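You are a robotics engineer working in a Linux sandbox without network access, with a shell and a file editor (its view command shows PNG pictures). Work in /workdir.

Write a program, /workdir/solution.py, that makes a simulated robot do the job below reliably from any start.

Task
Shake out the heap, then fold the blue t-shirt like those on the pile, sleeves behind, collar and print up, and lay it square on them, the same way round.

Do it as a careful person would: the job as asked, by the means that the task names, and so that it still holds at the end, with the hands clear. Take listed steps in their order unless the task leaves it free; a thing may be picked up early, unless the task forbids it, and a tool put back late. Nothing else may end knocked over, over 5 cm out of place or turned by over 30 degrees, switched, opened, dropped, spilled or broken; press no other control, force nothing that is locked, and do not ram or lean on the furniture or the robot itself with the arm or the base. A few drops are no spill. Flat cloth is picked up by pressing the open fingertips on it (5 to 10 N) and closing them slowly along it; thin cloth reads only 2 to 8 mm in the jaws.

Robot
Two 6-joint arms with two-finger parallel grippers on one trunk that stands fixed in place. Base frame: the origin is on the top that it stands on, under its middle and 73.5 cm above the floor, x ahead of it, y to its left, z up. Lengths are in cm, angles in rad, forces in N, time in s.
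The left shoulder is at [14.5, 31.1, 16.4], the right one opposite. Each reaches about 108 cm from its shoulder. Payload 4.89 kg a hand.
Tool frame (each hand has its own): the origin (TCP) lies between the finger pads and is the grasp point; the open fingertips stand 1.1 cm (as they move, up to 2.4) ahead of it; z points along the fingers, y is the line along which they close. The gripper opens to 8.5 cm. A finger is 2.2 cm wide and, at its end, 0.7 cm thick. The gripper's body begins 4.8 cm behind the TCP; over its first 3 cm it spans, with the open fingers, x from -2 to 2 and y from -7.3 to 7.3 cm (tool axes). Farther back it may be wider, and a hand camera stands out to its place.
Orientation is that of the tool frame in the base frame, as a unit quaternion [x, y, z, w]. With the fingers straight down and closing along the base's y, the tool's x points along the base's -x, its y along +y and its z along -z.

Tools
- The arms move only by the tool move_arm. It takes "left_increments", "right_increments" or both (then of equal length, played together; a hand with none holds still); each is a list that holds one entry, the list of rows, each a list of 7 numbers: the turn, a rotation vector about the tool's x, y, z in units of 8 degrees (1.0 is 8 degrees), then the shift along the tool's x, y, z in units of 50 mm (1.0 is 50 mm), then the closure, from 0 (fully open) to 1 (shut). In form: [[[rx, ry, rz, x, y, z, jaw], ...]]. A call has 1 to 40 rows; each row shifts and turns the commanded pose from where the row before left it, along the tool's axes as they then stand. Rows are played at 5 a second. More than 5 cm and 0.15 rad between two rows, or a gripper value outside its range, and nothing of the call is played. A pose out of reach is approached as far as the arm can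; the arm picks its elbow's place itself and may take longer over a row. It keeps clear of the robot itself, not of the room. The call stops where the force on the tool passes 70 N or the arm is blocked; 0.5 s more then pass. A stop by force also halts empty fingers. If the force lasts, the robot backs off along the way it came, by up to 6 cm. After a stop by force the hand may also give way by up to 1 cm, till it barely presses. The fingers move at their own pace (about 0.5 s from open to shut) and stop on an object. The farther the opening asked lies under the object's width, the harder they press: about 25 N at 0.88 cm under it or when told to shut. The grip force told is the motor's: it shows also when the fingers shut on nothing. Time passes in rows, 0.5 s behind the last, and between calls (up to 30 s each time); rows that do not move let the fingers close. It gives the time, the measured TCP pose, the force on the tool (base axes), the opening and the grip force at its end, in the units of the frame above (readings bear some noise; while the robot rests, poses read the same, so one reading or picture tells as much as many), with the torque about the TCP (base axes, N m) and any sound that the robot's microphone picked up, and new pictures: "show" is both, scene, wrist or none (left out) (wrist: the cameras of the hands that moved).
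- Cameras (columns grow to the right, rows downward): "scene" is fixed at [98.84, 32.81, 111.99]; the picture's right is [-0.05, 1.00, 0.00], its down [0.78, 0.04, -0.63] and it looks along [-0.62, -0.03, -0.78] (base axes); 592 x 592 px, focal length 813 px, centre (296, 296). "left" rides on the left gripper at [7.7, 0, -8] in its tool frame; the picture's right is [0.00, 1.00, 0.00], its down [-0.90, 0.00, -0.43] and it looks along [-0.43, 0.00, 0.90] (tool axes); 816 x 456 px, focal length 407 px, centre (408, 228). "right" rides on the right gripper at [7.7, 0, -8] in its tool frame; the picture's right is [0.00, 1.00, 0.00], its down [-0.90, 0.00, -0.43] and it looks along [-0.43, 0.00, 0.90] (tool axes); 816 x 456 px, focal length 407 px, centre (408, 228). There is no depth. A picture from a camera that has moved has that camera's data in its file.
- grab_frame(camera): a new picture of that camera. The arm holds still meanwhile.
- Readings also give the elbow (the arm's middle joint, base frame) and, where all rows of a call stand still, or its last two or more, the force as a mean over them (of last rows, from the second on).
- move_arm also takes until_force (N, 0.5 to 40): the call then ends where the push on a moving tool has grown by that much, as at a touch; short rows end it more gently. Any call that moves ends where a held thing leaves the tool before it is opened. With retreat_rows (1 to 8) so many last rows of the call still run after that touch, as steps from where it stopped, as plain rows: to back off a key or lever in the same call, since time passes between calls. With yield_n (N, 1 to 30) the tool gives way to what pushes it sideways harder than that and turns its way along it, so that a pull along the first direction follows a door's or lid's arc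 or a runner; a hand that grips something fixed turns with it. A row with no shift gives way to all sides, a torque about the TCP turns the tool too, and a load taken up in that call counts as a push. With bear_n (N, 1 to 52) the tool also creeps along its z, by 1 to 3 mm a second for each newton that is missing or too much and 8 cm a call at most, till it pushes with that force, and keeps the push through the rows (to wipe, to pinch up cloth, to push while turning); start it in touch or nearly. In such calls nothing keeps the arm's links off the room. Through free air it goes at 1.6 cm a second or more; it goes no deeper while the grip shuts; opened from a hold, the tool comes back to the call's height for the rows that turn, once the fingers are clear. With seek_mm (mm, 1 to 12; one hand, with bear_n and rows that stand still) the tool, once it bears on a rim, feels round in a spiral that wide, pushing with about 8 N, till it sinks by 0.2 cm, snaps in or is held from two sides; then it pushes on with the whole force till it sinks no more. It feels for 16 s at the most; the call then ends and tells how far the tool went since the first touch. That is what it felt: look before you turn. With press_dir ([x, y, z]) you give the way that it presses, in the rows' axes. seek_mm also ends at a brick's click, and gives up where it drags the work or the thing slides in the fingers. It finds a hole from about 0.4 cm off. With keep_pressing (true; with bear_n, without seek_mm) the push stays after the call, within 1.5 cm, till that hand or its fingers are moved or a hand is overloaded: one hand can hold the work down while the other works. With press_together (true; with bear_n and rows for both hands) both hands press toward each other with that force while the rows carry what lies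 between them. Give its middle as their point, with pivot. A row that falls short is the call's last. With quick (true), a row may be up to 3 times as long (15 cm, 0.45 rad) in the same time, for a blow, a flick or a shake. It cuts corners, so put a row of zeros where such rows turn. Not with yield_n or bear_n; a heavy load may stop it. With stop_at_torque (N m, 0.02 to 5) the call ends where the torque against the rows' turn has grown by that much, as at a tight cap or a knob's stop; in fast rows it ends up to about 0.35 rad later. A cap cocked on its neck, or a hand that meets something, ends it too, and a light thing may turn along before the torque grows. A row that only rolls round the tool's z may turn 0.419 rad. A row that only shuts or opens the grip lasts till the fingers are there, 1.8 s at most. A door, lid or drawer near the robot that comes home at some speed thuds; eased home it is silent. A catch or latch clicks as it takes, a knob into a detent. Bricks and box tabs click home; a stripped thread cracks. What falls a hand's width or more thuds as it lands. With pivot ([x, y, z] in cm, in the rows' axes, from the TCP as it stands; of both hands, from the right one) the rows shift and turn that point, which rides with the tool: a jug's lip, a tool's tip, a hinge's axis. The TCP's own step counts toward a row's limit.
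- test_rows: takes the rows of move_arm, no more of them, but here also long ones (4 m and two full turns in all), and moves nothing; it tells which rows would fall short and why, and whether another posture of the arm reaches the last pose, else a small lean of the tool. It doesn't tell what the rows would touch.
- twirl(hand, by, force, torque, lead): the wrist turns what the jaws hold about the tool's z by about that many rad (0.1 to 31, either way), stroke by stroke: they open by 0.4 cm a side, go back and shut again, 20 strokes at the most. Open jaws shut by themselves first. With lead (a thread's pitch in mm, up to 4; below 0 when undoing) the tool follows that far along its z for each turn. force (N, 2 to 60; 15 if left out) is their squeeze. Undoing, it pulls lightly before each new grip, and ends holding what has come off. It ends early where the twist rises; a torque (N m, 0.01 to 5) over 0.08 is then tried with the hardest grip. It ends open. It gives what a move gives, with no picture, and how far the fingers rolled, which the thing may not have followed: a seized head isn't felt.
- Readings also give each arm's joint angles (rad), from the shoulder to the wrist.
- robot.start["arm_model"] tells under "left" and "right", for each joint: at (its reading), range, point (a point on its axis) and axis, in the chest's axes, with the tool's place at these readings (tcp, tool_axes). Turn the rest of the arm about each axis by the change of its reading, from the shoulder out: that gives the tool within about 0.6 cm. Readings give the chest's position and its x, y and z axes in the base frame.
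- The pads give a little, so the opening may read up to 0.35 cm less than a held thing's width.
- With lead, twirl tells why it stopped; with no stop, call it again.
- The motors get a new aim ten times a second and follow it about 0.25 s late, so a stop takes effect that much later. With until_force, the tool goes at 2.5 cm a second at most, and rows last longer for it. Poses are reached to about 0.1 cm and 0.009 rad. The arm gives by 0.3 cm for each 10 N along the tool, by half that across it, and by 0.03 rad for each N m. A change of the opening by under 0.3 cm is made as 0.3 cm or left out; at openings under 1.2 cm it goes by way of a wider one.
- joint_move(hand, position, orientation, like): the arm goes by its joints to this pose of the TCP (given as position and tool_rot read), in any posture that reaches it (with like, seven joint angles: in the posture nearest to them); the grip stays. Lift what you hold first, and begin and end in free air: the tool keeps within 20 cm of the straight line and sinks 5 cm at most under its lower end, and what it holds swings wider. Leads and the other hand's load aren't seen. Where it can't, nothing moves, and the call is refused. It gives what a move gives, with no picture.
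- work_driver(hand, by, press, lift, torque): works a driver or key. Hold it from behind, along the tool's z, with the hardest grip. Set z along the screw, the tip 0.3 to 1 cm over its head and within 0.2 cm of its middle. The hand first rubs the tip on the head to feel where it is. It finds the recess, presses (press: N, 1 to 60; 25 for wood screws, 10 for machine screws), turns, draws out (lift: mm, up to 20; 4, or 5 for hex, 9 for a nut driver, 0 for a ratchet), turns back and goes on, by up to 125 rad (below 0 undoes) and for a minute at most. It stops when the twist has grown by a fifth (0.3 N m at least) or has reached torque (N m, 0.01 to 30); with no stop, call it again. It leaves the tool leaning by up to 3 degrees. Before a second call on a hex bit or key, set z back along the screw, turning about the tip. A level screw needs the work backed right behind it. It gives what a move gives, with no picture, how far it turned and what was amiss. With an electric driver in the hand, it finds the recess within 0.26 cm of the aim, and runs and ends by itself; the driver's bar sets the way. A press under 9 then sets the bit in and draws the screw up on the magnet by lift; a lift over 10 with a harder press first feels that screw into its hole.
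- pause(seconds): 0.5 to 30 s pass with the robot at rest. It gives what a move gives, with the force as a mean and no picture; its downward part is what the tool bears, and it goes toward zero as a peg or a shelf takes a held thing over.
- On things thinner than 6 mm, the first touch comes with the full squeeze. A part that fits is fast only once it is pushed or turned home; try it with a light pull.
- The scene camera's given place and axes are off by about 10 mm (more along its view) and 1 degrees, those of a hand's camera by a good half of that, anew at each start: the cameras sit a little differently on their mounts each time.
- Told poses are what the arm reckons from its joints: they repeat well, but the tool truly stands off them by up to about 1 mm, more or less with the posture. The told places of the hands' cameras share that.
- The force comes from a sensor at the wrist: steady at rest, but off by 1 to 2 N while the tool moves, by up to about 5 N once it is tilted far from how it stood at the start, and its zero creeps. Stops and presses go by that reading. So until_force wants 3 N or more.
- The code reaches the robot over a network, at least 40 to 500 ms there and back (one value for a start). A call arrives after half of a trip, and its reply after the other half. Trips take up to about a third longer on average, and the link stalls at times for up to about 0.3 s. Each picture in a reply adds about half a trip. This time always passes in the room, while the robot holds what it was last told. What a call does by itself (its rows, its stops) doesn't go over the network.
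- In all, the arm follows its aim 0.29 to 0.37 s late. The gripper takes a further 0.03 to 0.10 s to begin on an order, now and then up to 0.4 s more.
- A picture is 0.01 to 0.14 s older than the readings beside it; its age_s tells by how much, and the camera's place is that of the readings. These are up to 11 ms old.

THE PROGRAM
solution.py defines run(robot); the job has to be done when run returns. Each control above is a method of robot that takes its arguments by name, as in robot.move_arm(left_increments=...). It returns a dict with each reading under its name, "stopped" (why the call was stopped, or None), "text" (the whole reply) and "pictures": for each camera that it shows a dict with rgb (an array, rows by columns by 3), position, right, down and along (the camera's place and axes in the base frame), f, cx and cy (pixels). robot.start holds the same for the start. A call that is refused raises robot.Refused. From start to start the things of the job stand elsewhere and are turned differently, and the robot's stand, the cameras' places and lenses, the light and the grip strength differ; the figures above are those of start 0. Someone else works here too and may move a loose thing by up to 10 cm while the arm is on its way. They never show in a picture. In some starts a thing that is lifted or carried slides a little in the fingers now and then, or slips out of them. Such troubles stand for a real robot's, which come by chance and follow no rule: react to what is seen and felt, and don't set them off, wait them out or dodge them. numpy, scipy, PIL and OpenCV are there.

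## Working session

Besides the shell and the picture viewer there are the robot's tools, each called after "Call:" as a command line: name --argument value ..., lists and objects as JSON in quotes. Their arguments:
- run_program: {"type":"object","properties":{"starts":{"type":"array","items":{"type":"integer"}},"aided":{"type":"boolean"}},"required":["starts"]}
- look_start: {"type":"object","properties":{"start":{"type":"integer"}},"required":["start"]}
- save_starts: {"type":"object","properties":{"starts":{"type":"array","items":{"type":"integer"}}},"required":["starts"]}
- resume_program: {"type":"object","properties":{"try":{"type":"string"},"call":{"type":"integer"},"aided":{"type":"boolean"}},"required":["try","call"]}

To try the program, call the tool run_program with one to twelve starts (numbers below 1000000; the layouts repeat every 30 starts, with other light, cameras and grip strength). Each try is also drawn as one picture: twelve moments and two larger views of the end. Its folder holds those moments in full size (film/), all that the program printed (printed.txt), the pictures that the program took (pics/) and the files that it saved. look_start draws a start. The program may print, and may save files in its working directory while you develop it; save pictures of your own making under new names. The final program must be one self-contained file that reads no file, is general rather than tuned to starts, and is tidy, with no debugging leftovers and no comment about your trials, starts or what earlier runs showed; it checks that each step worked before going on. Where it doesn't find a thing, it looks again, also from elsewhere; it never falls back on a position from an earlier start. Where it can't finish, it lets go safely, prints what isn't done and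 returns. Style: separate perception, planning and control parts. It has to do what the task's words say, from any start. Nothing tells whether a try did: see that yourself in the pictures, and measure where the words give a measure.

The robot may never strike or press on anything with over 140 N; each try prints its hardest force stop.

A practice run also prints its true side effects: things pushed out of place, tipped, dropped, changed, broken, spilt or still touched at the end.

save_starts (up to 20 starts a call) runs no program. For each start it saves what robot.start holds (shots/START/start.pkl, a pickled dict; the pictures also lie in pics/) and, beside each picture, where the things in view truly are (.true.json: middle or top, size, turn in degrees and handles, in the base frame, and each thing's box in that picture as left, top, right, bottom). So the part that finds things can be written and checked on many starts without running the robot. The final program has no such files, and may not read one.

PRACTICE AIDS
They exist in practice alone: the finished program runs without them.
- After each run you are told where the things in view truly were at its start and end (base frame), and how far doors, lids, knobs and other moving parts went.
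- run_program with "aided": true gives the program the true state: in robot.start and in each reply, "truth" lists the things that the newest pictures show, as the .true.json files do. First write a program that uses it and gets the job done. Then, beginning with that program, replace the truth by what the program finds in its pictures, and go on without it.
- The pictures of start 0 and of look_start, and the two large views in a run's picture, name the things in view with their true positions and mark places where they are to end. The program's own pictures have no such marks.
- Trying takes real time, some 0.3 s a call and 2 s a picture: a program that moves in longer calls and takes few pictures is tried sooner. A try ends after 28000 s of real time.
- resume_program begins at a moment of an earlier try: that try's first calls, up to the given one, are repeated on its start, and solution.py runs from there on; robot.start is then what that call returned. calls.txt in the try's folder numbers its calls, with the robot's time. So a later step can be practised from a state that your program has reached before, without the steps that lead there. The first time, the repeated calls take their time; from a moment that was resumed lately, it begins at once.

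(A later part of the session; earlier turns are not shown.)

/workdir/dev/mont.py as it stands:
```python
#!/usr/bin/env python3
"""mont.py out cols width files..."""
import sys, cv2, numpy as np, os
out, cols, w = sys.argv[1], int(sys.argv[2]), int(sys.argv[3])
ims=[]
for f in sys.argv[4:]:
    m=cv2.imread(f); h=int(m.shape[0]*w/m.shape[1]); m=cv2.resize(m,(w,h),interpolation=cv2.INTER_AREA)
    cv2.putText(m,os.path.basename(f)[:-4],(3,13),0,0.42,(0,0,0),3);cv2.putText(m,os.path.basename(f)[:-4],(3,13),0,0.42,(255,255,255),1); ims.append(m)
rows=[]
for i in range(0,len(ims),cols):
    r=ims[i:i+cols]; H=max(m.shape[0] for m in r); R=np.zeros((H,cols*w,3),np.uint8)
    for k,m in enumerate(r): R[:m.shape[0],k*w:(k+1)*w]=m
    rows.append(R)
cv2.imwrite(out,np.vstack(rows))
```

```bash
cd /workdir; rm -f /tmp/a.png; python3 dev/mont.py /tmp/a.png 7 274 runs/017_start37/see0[1-7].png runs/017_start43/see0[1-7].png runs/017_start51/see0[1-7].png runs/017_start57/see0[1-5].png runs/017_start32/see0[13].png runs/017_start30/see0[1-4].png runs/017_start{31,39,50}/see04.png; for k in 37 43 51 57 32 30 40 44; do echo $k; grep -E "^HOLD|PRINT|until_force" runs/017_start$k/log.txt | head -3| sed -E 's/F\[[^]]*\]//g' | cut -c1-170; done
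```

```text
37
HOLD {'right': ([15.8, 16.4], 48, [0.0, 0.0]), 'left': ([30.4, 32.6], 48, [0.0, 0.0])}
HOLD {'left': ([36.8, 32.6], -80, [0.0, -0.0]), 'right': ([43.2, -4.0], 100, [-0.0, 0.0])}
#30 move_arm 2 ['until_force'] t=65.6 wall=580 | [36.0, 32.4, 40.1]  w0.36 g27.9 | [36.0, -12.1, 40.2]  w0.24 g14.6 STOP stopped in row 2 (left hand): the force on the to
43
HOLD {'right': ([16.0, 16.4], 48, [0.0, 0.0]), 'left': ([30.4, 32.6], 48, [0.0, 0.0])}
HOLD {'left': ([36.6, 39.8], 101, [-0.0, 0.0]), 'right': ([43.6, 3.8], 101, [-0.0, 0.0])}
#30 move_arm 2 ['until_force'] t=54.4 wall=458 | [36.0, 39.8, 40.2]  w0.21 g31.2 | [36.0, -5.0, 40.1]  w0.25 g32.7 STOP stopped in row 2 (right hand): the force on the to
51
HOLD {'right': ([16.0, 16.4], 48, [0.0, 0.0]), 'left': ([30.4, 32.6], 48, [0.0, 0.0])}
HOLD {'left': ([36.6, 34.0], 97, [-0.0, 0.0]), 'right': ([41.2, -4.4], 97, [-0.0, 0.0])}
#30 move_arm 2 ['until_force'] t=57.5 wall=512 | [36.0, 34.8, 40.2]  w0.36 g28.3 | [36.1, -10.2, 40.1]  w0.32 g40.3 STOP stopped in row 2 (left hand): the force on the to
57
HOLD {'left': ([35.4, 12.4], 48, [0.0, 0.0]), 'right': ([21.0, -3.6], 48, [0.0, 0.0])}
#19 move_arm 5 ['until_force'] t=40.2 wall=312 | [36.2, 30.6, 40.2]  w0.31 g28.5 | [36.0, -12.7, 40.1]  w0.36 g28.1 STOP stopped in row 4 (left hand): the force on the to
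HOLD {'left': ([29.2, 21.4], -90, [-0.0, 10.0]), 'right': ([29.4, -5.8], 90, [-0.0, 0.0])}
32
HOLD {'right': ([15.8, 16.4], 36, [0.0, 0.0]), 'left': ([32.8, 28.8], 36, [0.0, 0.0])}
#19 move_arm 4 ['until_force'] t=39.8 wall=306 | [36.0, 50.7, 40.2]  w0.23 g23.8 | [36.1, 2.3, 40.2]  w0.41 g16.3 STOP stopped in row 4 (right hand): the force on the too
HOLD {'right': ([25.8, 9.8], 87, [0.0, 0.0]), 'left': ([27.4, 38.0], 102, [-6.0, 29.0])}
30
HOLD {'right': ([17.6, 15.2], 49, [0.0, 0.0]), 'left': ([31.8, 31.8], 49, [-7.0, -8.0])}
#19 move_arm 4 ['until_force'] t=37.8 wall=284 | [36.0, 40.6, 40.2]  w0.36 g19.3 | [36.0, -5.9, 40.2]  w0.32 g22.1 STOP stopped in row 4 (right hand): the force on the to
HOLD {'right': ([27.6, 3.6], 95, [-0.0, 0.0]), 'left': ([25.2, 30.0], -85, [-2.0, 20.0])}
40
HOLD {'right': ([15.6, 16.6], 37, [0.0, 0.0]), 'left': ([32.6, 29.4], 37, [0.0, 0.0])}
#19 move_arm 4 ['until_force'] t=43.6 wall=374 | [36.0, 48.2, 40.3]  w0.33 g37.1 | [36.0, -0.4, 40.3]  w0.4 g27.6 STOP stopped in row 4 (right hand): the force on the too
HOLD {'right': ([28.4, 8.6], 97, [-0.0, 0.0]), 'left': ([25.0, 36.2], 112, [-11.0, 28.0])}
44
HOLD {'right': ([15.8, 16.6], 36, [0.0, 0.0]), 'left': ([32.8, 29.0], 36, [0.0, 0.0])}
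#19 move_arm 4 ['until_force'] t=45.8 wall=459 | [36.0, 37.9, 40.3]  w0.24 g19.3 | [36.0, -11.0, 40.2]  w0.4 g24.0 STOP stopped in row 4 (left hand): the force on the too
HOLD {'left': ([25.2, 24.8], -87, [-1.0, 20.0]), 'right': ([26.6, -2.8], 93, [-0.0, 0.0])}
```

View /tmp/a.png

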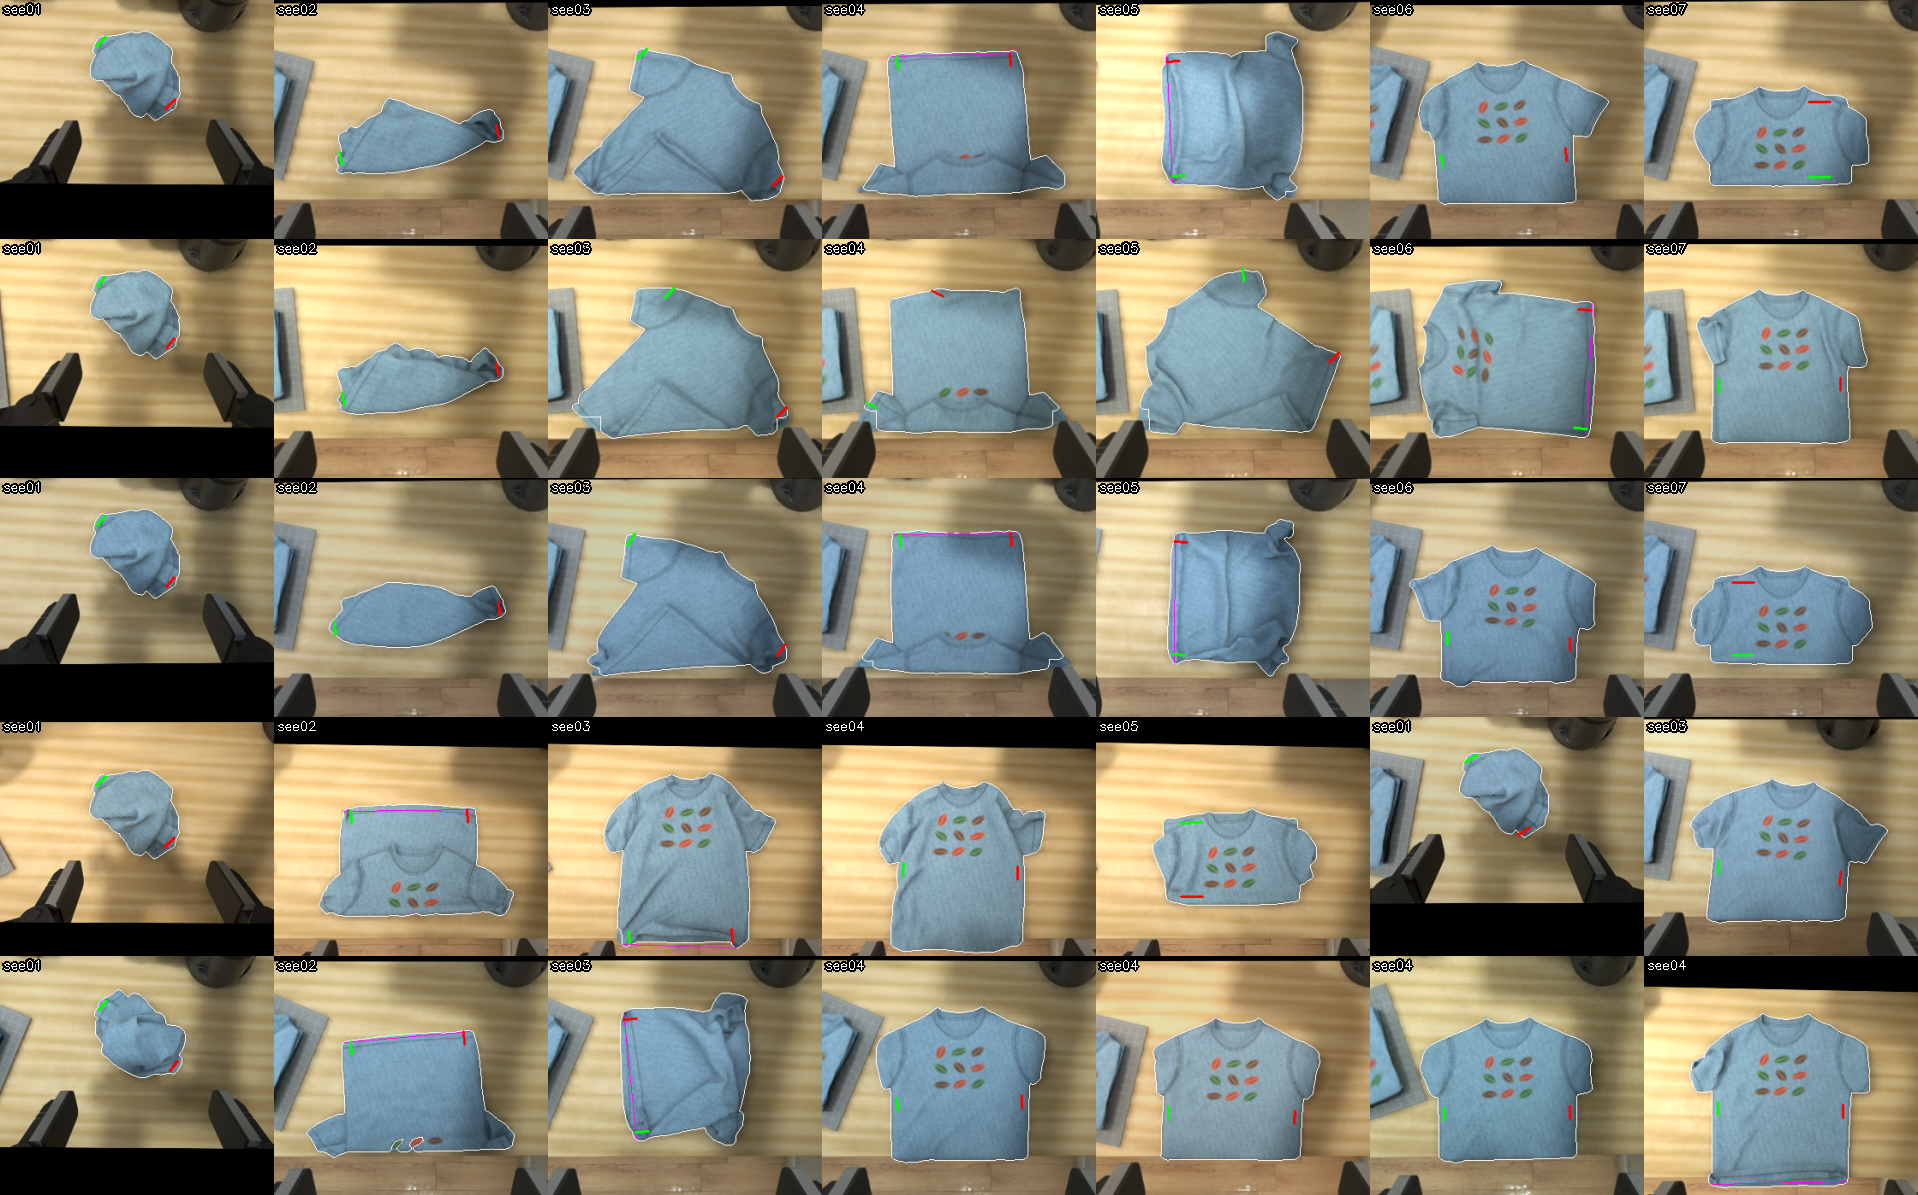

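```bash
cd /workdir; grep -A3 -m1 "^HOLD" runs/017_start37/log.txt | sed -E 's/F\[[^]]*\]//g' | cut -c1-200; rm -f /tmp/a.png; python3 dev/mont.py /tmp/a.png 4 480 runs/017_start{30,57,51,50}/film/10_*.png runs/017_start{43,31,39}/film/11_*.png runs/017_start43/see04.png; ls runs/017_start{30,57,51,50}/film/10_*.png
```

```text
HOLD {'right': ([15.8, 16.4], 48, [0.0, 0.0]), 'left': ([30.4, 32.6], 48, [0.0, 0.0])}
#15 move_arm 1 [] t=19.9 wall=34 | [31.4, 25.5, 31.3]  w8.52 g0.0 | [44.1, -45.0, 48.3]  w3.0 g0.0
#16 move_arm 5 ['quick'] t=21.7 wall=40 | [16.6, 16.5, 6.2]  w3.04 g0.1 | [44.1, -45.0, 48.3]  w3.0 g0.1
#17 move_arm 2 [] t=22.8 wall=51 | [16.6, 16.3, 3.0]  w3.08 g1.0 | [44.0, -45.0, 48.3]  w3.0 g0.0
runs/017_start30/film/10_161s.png
runs/017_start50/film/10_153s.png
runs/017_start51/film/10_205s.png
runs/017_start57/film/10_166s.png
```

View /tmp/a.png

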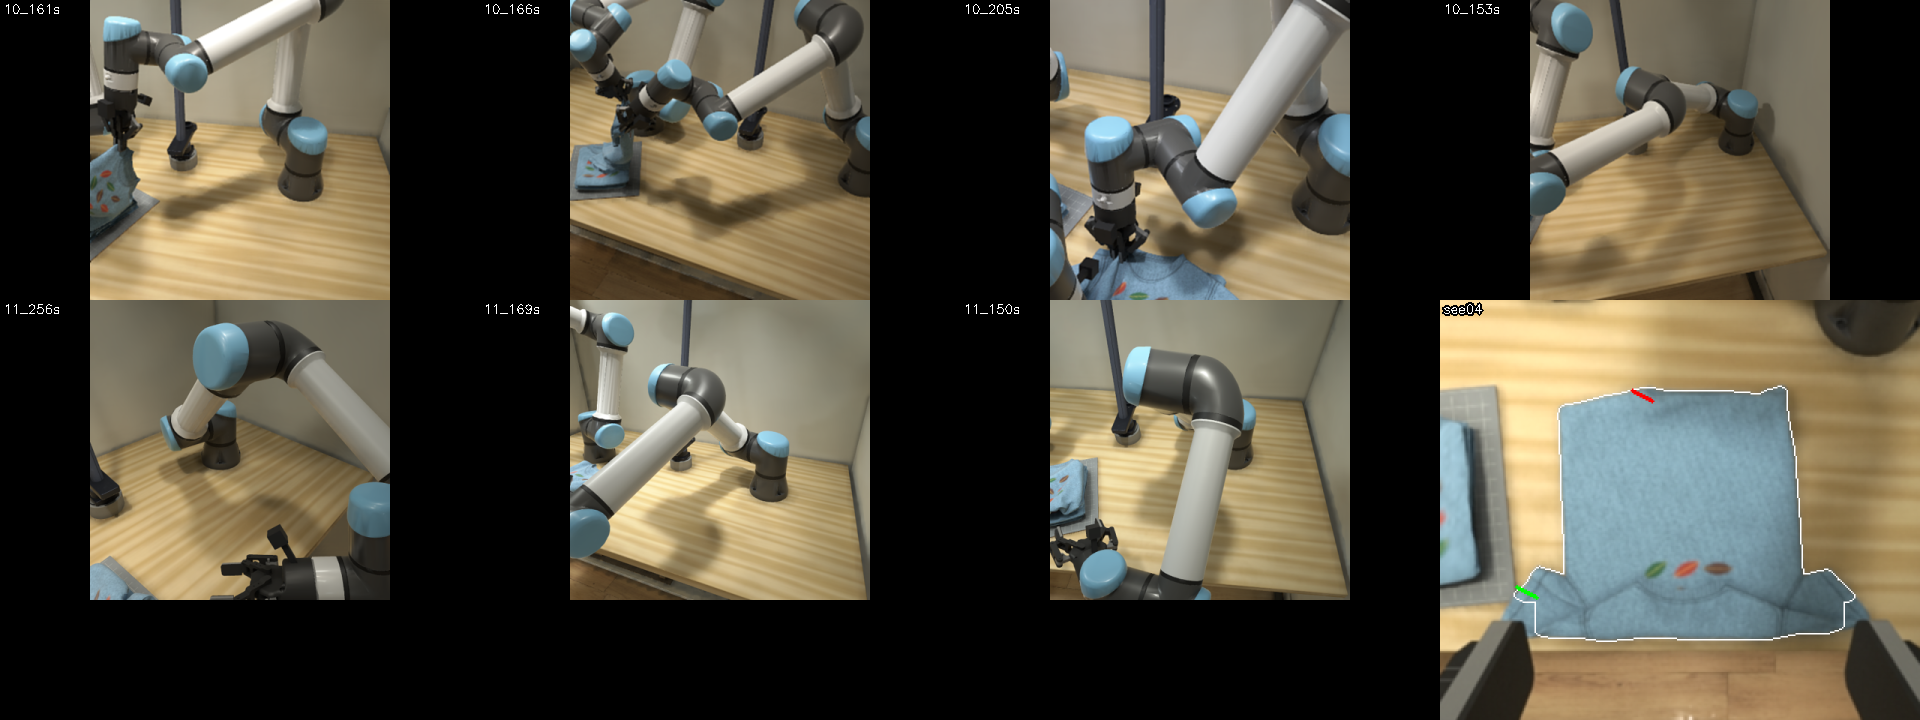

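```bash
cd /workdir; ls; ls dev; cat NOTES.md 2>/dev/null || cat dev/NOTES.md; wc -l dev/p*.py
```

```text
NOTES.md
dev
pics
runs
shots
solution.py
start0
base0.py
build.sh
cam.py
dbg.py
dry.py
e1.py
e2.py
e2b.py
e3.py
e4.py
ehelp.py
fake.py
fin.py
fin2.py
lib.py
lim.py
mont.py
om.py
p0_head.py
p1_old.txt
p1_see.py
p2_arm.py
p3_plan.py
p4_ctl.py
p5_job.py
seq.py
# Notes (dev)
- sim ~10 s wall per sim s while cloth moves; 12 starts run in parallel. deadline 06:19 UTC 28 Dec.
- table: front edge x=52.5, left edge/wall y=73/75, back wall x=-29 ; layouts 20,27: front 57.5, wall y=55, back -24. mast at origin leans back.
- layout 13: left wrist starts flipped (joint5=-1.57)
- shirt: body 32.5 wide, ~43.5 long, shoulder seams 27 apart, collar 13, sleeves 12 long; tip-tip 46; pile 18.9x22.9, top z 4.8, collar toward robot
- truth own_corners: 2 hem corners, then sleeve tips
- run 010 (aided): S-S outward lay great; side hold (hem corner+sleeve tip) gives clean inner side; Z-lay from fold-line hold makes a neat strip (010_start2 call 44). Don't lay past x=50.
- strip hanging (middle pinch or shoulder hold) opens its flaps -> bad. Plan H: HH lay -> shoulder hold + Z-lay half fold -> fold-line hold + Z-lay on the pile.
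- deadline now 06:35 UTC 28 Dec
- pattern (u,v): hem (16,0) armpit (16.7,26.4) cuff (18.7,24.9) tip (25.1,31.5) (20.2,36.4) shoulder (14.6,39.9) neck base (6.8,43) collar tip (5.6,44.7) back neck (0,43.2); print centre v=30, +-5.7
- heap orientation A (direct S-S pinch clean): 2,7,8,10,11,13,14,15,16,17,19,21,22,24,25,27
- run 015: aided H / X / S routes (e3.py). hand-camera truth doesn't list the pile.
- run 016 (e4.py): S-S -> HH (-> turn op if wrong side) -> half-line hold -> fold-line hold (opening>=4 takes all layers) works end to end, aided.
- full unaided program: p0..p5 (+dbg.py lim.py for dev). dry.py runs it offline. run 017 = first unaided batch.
   55 dev/p0_head.py
  384 dev/p1_see.py
  292 dev/p2_arm.py
  171 dev/p3_plan.py
  128 dev/p4_ctl.py
  227 dev/p5_job.py
 1257 total
```

```bash
cd /workdir; cat dev/p0*.py dev/p1_see.py
```

```text
"""Shake out a heaped t-shirt, fold it like those on the pile and lay it on them.

Lengths are in cm and angles in rad, in the robot's base frame.
"""
from dataclasses import dataclass, replace
from itertools import combinations, permutations, product

import cv2
import numpy as np
from scipy import ndimage
from scipy.optimize import least_squares, minimize
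from scipy.spatial.transform import Rotation

HANDS = ("left", "right")
DEG = np.pi / 180
UP = np.array([0.0, 0.0, 1.0])


class Setback(Exception):
    """A step did not work; the job may still be done another way."""


class NoWay(Setback):
    """The arms cannot get there."""


def unit(v):
    v = np.asarray(v, float)
    return v / (np.linalg.norm(v, axis=-1, keepdims=True) + 1e-12)


def wrap(angle):
    return (angle + np.pi) % (2 * np.pi) - np.pi


def heading(v):
    return float(np.arctan2(v[1], v[0]))


def direction(angle):
    return np.array([np.cos(angle), np.sin(angle)])


def across(v):
    """The flat vector v turned a quarter to the left."""
    return np.array([-v[1], v[0]])


def at(xy, z):
    return np.array([xy[0], xy[1], z], float)


def other(hand):
    return "left" if hand == "right" else "right"


# ======================================================================================
# Perception
# ======================================================================================

CAMERA_PLACE = np.array([7.7, 0.0, -8.0])                                           # in the tool frame
CAMERA_AXES = np.array([[0, 1, 0], [-0.9027, 0, -0.4302], [-0.4302, 0, 0.9027]]).T  # right, down, along
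OPEN_FINGERTIPS = np.array([[1.4, -3.8, 1.1], [1.4, 3.8, 1.1]])                     # their corners, with a margin
MOUNT_SPREAD = np.array([0.6, 0.6, 0.6, 0.012, 0.012, 0.012])                       # of a camera's place and axes
HEM, SHIRT_LENGTH = 32.0, 45.0       # of the shirt when it lies flat
BACK_LIMIT = -24.0                   # the arms stay in front of this
SCALE = 5                            # cells of a top view in a cm
CORNER = np.array([-4.0, -72.0])     # where its first cell lies
CELLS = np.stack(np.mgrid[:76 * SCALE, :156 * SCALE], -1) / SCALE + CORNER


@dataclass
class Room:
    """The table's front edge and the walls behind and left of the robot."""
    front: float
    left: float
    back: float


class Picture:
    """A picture with its camera; mount is the error of the camera's told place and axes."""

    def __init__(self, data, mount=np.zeros(6)):
        self.data = data
        axes = np.column_stack([data["right"], data["down"], data["along"]])
        self.place = np.asarray(data["position"], float) + axes @ mount[:3]
        self.axes = axes @ Rotation.from_rotvec(mount[3:]).as_matrix()
        self.f, self.centre = data["f"], np.array([data["cx"], data["cy"]]) - 0.5
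        fingertips = (OPEN_FINGERTIPS - CAMERA_PLACE) @ CAMERA_AXES - mount[:3]
        self.fingertips = self.f * fingertips[:, :2] / fingertips[:, 2:] + self.centre

    def pixels(self, points):
        local = (points - self.place) @ self.axes
        return self.f * local[..., :2] / np.maximum(local[..., 2:], 1e-3) + self.centre

    def on_level(self, pixels, z):
        """Where the rays through these pixels meet the level z."""
        flat = (np.asarray(pixels, float) - self.centre) / self.f
        rays = np.concatenate([flat, np.ones_like(flat[..., :1])], -1) @ self.axes.T
        return (self.place + rays * (z - self.place[2]) / rays[..., 2:])[..., :2]

    def redrawn(self, points):
        """The picture's colours at a grid of points in space, and which of them it shows."""
        rgb = np.asarray(self.data["rgb"], np.float32)
        pixels = self.pixels(points).astype(np.float32)
        shown = (pixels > 1).all(-1) & (pixels < np.array(rgb.shape[1::-1]) - 2).all(-1)
        return cv2.remap(cv2.GaussianBlur(rgb, (0, 0), 0.6), pixels, None, cv2.INTER_LINEAR), shown


def blueness(rgb):
    """High on the shirts, low on wood and print, and much the same in light and shade."""
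    return np.log((2 * rgb[..., 2] + 16) / (rgb[..., 0] + rgb[..., 1] + 16))


def disc(radius):
    size = 2 * int(round(radius * SCALE)) + 1
    return cv2.getStructuringElement(cv2.MORPH_ELLIPSE, (size, size))


def opened(mask, radius):
    return cv2.morphologyEx(mask.astype(np.uint8), cv2.MORPH_OPEN, disc(radius)) > 0


def grown(mask, radius):
    return cv2.dilate(mask.astype(np.uint8), disc(radius)) > 0


def pieces(mask, least):
    """The connected parts of a mask with at least that area, the largest first."""
    labels = ndimage.label(mask)[0]
    areas = np.bincount(labels.ravel())[1:] / SCALE ** 2
    return [labels == k + 1 for k in np.argsort(-areas) if areas[k] >= least]


def sample(field, points):
    """A top view's values at these places."""
    cells = np.moveaxis((np.asarray(points, float) - CORNER) * SCALE, -1, 0)
    return ndimage.map_coordinates(field, cells.reshape(2, -1), order=1, mode="nearest").reshape(cells.shape[1:])


class TopView:
    """A hand's picture redrawn as a top view of the level z; blue is 0 on the table and 1 on cloth."""

    def __init__(self, picture, z):
        points = np.dstack([CELLS, np.full(CELLS.shape[:2], z)])
        self.picture, self.z = picture, z
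        self.rgb, shown = picture.redrawn(points)
        columns, rows = np.moveaxis(picture.pixels(points), -1, 0)
        (left, tips), (right, _) = picture.fingertips
        self.shown = shown & ((rows < tips) | ((columns > left) & (columns < right)))
        for base, height in product(BASES.values(), np.linspace(0, SHOULDER_Z + 6, 4)):
            reach = 7.5 if height < SHOULDER_Z / 2 else 9 + SIDESTEP
            around = self.on_level(height) - base
            self.shown &= (np.linalg.norm(around, axis=-1) > reach) | (around[..., 0] > 9)
        blue = cv2.GaussianBlur(blueness(self.rgb), (0, 0), 0.8)
        values = blue[self.shown & (CELLS[..., 0] > 10) & (CELLS[..., 0] < 50)]
        table, most = np.percentile(values, [20, 98])
        self.contrast = np.median(values[values > table + 0.8 * (most - table)]) - table
        self.blue = (blue - table) / max(self.contrast, 0.4)

    def on_level(self, z):
        """Where the ray to each cell passes the level z."""
        eye = self.picture.place
        return eye[:2] + (CELLS - eye[:2]) * (eye[2] - z) / (eye[2] - self.z)

    def cloth(self):
        """The cells that show cloth, with the print filled in."""
        sure = opened(self.shown & (self.blue > 0.8), 0.4)
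        return ndimage.binary_fill_holes(sure | (grown(sure, 0.2) & (self.blue > 0.5)))

    def marks(self, mask):
        """The patches of print within a mask of cloth: for each its place and how strong its colour is."""
        inside = cv2.erode(mask.astype(np.uint8), disc(0.6)) > 0
        if not inside.any():
            return np.zeros((0, 3))
        lack = np.where(inside, np.median(self.blue[inside]) - self.blue, 0)
        marks = []
        for patch in pieces(lack > 0.2, 0.7):
            weights = lack[patch] - 0.2
            if patch.sum() < 12 * SCALE ** 2 and weights.max() > 0.1:
                marks.append([*np.average(CELLS[patch], 0, weights), lack[patch].max()])
        return np.array(marks).reshape(-1, 3)


class Blob:
    """A piece of cloth as it shows from above."""

    def __init__(self, mask):
        self.mask, self.points = mask, CELLS[mask]
        self.area, self.centre = mask.sum() / SCALE ** 2, self.points.mean(0)
        inside, outside = (cv2.distanceTransform(m.astype(np.uint8), cv2.DIST_L2, 5) for m in (mask, ~mask))
        self.depth = (inside - outside - np.where(mask, 0.5, -0.5)) / SCALE       # how far inside the outline

    def nearest(self, point, margin):
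        """The nearest place that lies that far inside."""
        points = CELLS[self.depth >= min(margin, self.depth.max())]
        return points[np.argmin(np.linalg.norm(points - point, axis=1))]

    def edge(self, start, way):
        """Where a line from start leaves the cloth."""
        line = start + np.arange(0, 70, 0.1)[:, None] * way
        return line[np.argmax(sample(self.depth, line) < 0)]


@dataclass
class Frame:
    """A place and heading on the table; its first axis runs down a shirt, from the collar on."""
    origin: np.ndarray
    angle: float

    @property
    def axes(self):
        return np.array([direction(self.angle), across(direction(self.angle))])

    def outer(self, local):
        return self.origin + np.asarray(local, float) @ self.axes

    def inner(self, points):
        return (np.asarray(points, float) - self.origin) @ self.axes.T


@dataclass
class Match:
    """A known print as found among marks: its frame, the pairs (known, found) and their mean misfit."""
    frame: Frame
    pairs: np.ndarray
    misfit: float


def match_print(known, marks):
    """The best way to lay the known print on the marks, or None."""
    if len(marks) < 4:
        return None
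    a, b = known[:, 0] + 1j * known[:, 1], marks[:, 0] + 1j * marks[:, 1]
    i, j, k, m = np.array([(*p, *q) for p in combinations(range(len(a)), 2) for q in permutations(range(len(b)), 2)]).T
    alike = np.abs(np.abs(a[j] - a[i]) - np.abs(b[m] - b[k])) < 1.2
    if not alike.any():
        return None
    i, j, k, m = i[alike], j[alike], k[alike], m[alike]
    turns = np.exp(1j * np.angle((b[m] - b[k]) / (a[j] - a[i])))
    laid = turns[:, None] * (a - (a[i] + a[j])[:, None] / 2) + (b[k] + b[m])[:, None] / 2
    gaps = np.abs(laid[..., None] - b)
    costs = np.minimum(gaps ** 2 / 2 + (3 * np.log(known[:, 2:] / marks[:, 2])) ** 2, 1.5).min(-1).sum(-1)
    gaps = gaps[np.argmin(costs)]
    pairs = np.array([(n, row.argmin()) for n, row in enumerate(gaps) if row.min() < 1.4])
    if len(pairs) < 4:
        return None
    a, b = a[pairs[:, 0]], b[pairs[:, 1]]
    turn = np.exp(1j * np.angle(((b - b.mean()) * (a - a.mean()).conj()).sum()))
    origin = b.mean() - turn * a.mean()
    return Match(Frame(np.array([origin.real, origin.imag]), float(np.angle(turn))), pairs,
                 float(np.abs(turn * a + origin - b).mean()))


@dataclass
class Pile:
    """The folded shirts: their middle and heading, half their length and width, their top, and their print."""
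    frame: Frame
    half: np.ndarray
    top: float
    marks: np.ndarray

    def covers(self, points, margin):
        return (np.abs(self.frame.inner(points)) < self.half + margin).all(-1)


def printed_cloth(view):
    """The piece of cloth in view that shows the most print, and the print's marks."""
    found = [(mask, view.marks(mask)) for mask in pieces(view.cloth(), 100)]
    return max(found, key=lambda piece: len(piece[1]), default=(None, []))


def find_pile(view):
    """The pile as a box round a printed piece of cloth; the print lies off its middle, away from the collar."""
    mask, marks = printed_cloth(view)
    if len(marks) < 6:
        return None
    points = CELLS[opened(mask, 1.0)]
    angle = heading(marks[:, :2].mean(0) - points.mean(0))
    frames = [Frame(points.mean(0), angle + turn) for turn in np.arange(-45, 45, 0.5) * DEG]
    frame = min(frames, key=lambda f: np.ptp(np.percentile(f.inner(points[::3]), [1, 99], axis=0), axis=0).prod())
    places = marks[:, 0] + 1j * marks[:, 1]
    steps = (places[:, None] - places)[np.triu_indices(len(places), 1)]
    steps = steps[np.abs(steps) < 1.3 * np.abs(steps).min()]
    askew = wrap(np.angle((steps ** 4).sum()) - 4 * frame.angle) / 4          # the print's rows run square to the shirt
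    frame = Frame(frame.origin, frame.angle + (askew if abs(askew) < 5 * DEG else 0))
    low, high = np.percentile(frame.inner(points), [0.05, 99.95], axis=0)
    frame = Frame(frame.outer((low + high) / 2), frame.angle)
    return Pile(frame, (high - low) / 2, view.z, np.column_stack([frame.inner(marks[:, :2]), marks[:, 2]]))


def calibrate(pictures, pile):
    """The mount error that makes views of the pile's print agree, the print's height and what misfit is left."""
    sightings = []
    for data in pictures:
        view = TopView(Picture(data), pile.top)
        marks = printed_cloth(view)[1]
        match = match_print(pile.marks, marks)
        if match is not None and len(match.pairs) >= 6:
            found = marks[match.pairs[:, 1]]
            found[:, 2] = view.z
            sightings.append((data, match.pairs[:, 0], view.picture.pixels(found)))
    if len(sightings) < 3:
        return None

    def errors(guess):
        mount, top, places = guess[:6], guess[6], guess[7:].reshape(-1, 2)
        misses = [(Picture(data, mount).on_level(pixels, top) - places[which]).ravel()
                  for data, which, pixels in sightings]
        return np.concatenate([*misses, 0.06 * mount / MOUNT_SPREAD])

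    fit = least_squares(errors, np.concatenate([np.zeros(6), [pile.top], pile.frame.outer(pile.marks[:, :2]).ravel()]))
    return fit.x[:6], float(fit.x[6]), float(np.sqrt(np.mean(fit.fun[:-6] ** 2)))


def find_room(view):
    """The table's wood gives way to the floor's redder wood in front, and to the pale wall on the left."""
    xs, ys, band = CELLS[:, 0, 0], CELLS[0, :, 1], 2 * SCALE
    redness = np.log((view.rgb[..., 0] + 8) / (view.rgb[..., 1] + 8))
    wood = view.shown & (view.blue < 0.25)
    steps = np.zeros(len(xs))
    for row in np.flatnonzero((xs > 40) & (xs < xs[-band - 1])):
        columns = wood[row - band:row + band].all(0)
        if columns.sum() > 10 * SCALE:
            steps[row] = np.median(redness[row:row + band, columns].mean(0) - redness[row - band:row, columns].mean(0))
    strip = (xs > 20) & (xs < 40)
    table = wood[strip].mean(0) > 0.3
    if np.abs(steps).max() < 0.03 or not table.any():
        return None
    return Room(float(xs[np.argmax(np.abs(steps))]), float(ys[table].max()), BACK_LIMIT)


class Shirt(Blob):
    """The shirt as it lies on the table; frame is where its print puts the pile's outline, if it shows in full."""

    def __init__(self, view, mask, pile, room):
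        super().__init__(mask)
        self.view, self.marks = view, view.marks(mask)
        match = match_print(pile.marks, self.marks)
        whole = match is not None and len(match.pairs) >= len(pile.marks) - 1 and match.misfit < 0.45
        self.frame = match.frame if whole else None
        overhang = grown(mask & (CELLS[..., 0] > room.front - 0.4), 3.5)
        self.cut = grown(mask, 0.6) & ~view.shown & (CELLS[..., 0] < room.front)
        self.grippable = (self.depth >= 1.0) & (CELLS[..., 0] < room.front - 1.5) & ~overhang

    def tips(self):
        """The places for a pinch that stand out farthest, all the way round."""
        points = CELLS[self.grippable]
        if not len(points):
            return points
        return points[np.unique(np.argmax(points @ direction(np.arange(0, 360, 10) * DEG), axis=0))]

    def reach(self, down, side, way):
        """How far the cloth goes in the print's frame, along one of its axes from the given place."""
        return float(self.frame.inner(self.edge(self.frame.outer([down, side]), way @ self.frame.axes)) @ np.abs(way))


def find_shirt(view, pile, room):
    """The largest piece of cloth beside the pile, or None."""
    mask = view.cloth() & (CELLS[..., 0] > 6) & (CELLS[..., 0] < room.front + 6) & (CELLS[..., 1] < room.left)
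    for height in (0, pile.top / 2, pile.top):
        mask &= ~pile.covers(view.on_level(height), 1.2)
    found = pieces(opened(mask, 0.4), 60)
    return Shirt(view, found[0], pile, room) if found else None


def find_hem(shirt, laid=None):
    """The ends of a straight edge as long as the hem, or None.

    The hem is known by the line of stitches along it, or by ending where its corners were just laid.
    """
    inside = (shirt.depth > 0.3).astype(np.float32)
    light = np.log(shirt.view.rgb[..., 2] + 8) * inside
    wide, fine = (cv2.GaussianBlur(light, (0, 0), s) / (cv2.GaussianBlur(inside, (0, 0), s) + 1e-4) for s in (2.5, 0.7))
    lines = (wide - fine) * inside
    grain = 1.5 * np.median(np.abs(lines[shirt.depth > 1]))
    contour = max(cv2.findContours(shirt.mask.astype(np.uint8), cv2.RETR_EXTERNAL, cv2.CHAIN_APPROX_NONE)[0], key=len)
    corners = cv2.approxPolyDP(contour, 0.7 * SCALE, True)[:, 0, ::-1] / SCALE + CORNER
    best, best_score = None, 0.0
    for a, b in permutations(corners, 2):
        length, along = np.linalg.norm(b - a), unit(b - a)
        if not 0.82 * HEM < length < 1.1 * HEM:
            continue
        inward = across(along)
        grid = (a + np.arange(1.5, length - 1.5, 0.2)[:, None, None] * along
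                + np.arange(-3.5, 3.5, 0.1)[:, None] * inward)
        covered = sample(shirt.depth, grid) > 0
        if covered[:, 0].any() or not covered[:, -1].all():
            continue
        edge = ndimage.gaussian_filter1d(grid[np.arange(len(grid)), covered.argmax(1)], 5, axis=0, mode="nearest")
        band = ndimage.uniform_filter1d(sample(lines, edge[:, None] + np.arange(0.8, 2.8, 0.1)[:, None] * inward), 10, 0)
        stitched = np.mean(band.max(1) > 2.5 * grain)
        if laid is not None and np.linalg.norm(np.array([a, b])[:, None] - laid, axis=-1).min(0).max() < 5:
            stitched = 1.0
        square = np.mean([sample(shirt.depth, p + 4 * inward + 1.5 * sign * along) > 0 for p, sign in ((a, 1), (b, -1))])
        score = stitched * length * (0.8 + 0.2 * square)
        if stitched > 0.7 and score > best_score:
            best, best_score = (a, b), score
    return best


DOWN, SIDEWAYS = np.array([1.0, 0.0]), np.array([0.0, 1.0])       # in a shirt's frame


def chest_is_smooth(shirt, pile):
    """Whether the print and the collar show, and neither sleeve has fallen across the chest."""
    if shirt.frame is None:
        return False
    tops = np.array([shirt.reach(0, share * pile.half[1], -DOWN) for share in (-1, -0.5, 0, 0.5, 1)]) + pile.half[0]
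    arms = [sign * shirt.reach(0, 0, sign * SIDEWAYS) for sign in (1, -1)]
    return bool(tops.min() > -2.0 and tops[1:4].max() < 2.7 and tops.max() < 4.2 and min(arms) > HEM / 2 + 0.8)


def lies_flat(shirt, pile):
    """Whether the shirt lies open and face up, with its sides where they belong."""
    if not chest_is_smooth(shirt, pile):
        return False
    sides = np.array([[sign * shirt.reach(pile.half[0] + down, 0, sign * SIDEWAYS) for sign in (1, -1)]
                      for down in (0.5, 3, 5.5)])
    return bool(np.abs(sides - HEM / 2).max() < 1.8)


def lies_halved(shirt, pile):
    """Whether the shirt lies face up with a straight fold where the pile's shirts have theirs."""
    if not chest_is_smooth(shirt, pile):
        return False
    fold = np.array([shirt.reach(0, share * pile.half[1], DOWN) for share in (-1.4, -1, 0, 1, 1.4)]) - pile.half[0]
    under = min(shirt.reach(0, sign * 1.6 * pile.half[1], -DOWN) for sign in (1, -1)) + pile.half[0]
    return bool(fold.min() > -1.2 and fold.max() < 2.6 and np.ptp(fold) < 2.2 and under > -1.5)


def shows_print(picture, left, right):
    """Whether the print of a shirt that hangs by its hem from these two points faces this camera."""
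    sideways, down = np.meshgrid(np.arange(-11, 11, 0.25), np.arange(16, 41, 0.25))
    rgb, shown = picture.redrawn((left + right) / 2 + sideways[..., None] * unit(left - right) - down[..., None] * UP)
    blue = cv2.GaussianBlur(blueness(rgb), (0, 0), 1)
    plain = shown & (blue > np.percentile(blue[shown], 75) - 0.15)
    spots = ndimage.binary_fill_holes(plain) & ~plain
    return len(pieces(spots & (blue < np.percentile(blue[shown], 75) - 0.25), 0.2)) >= 3
```

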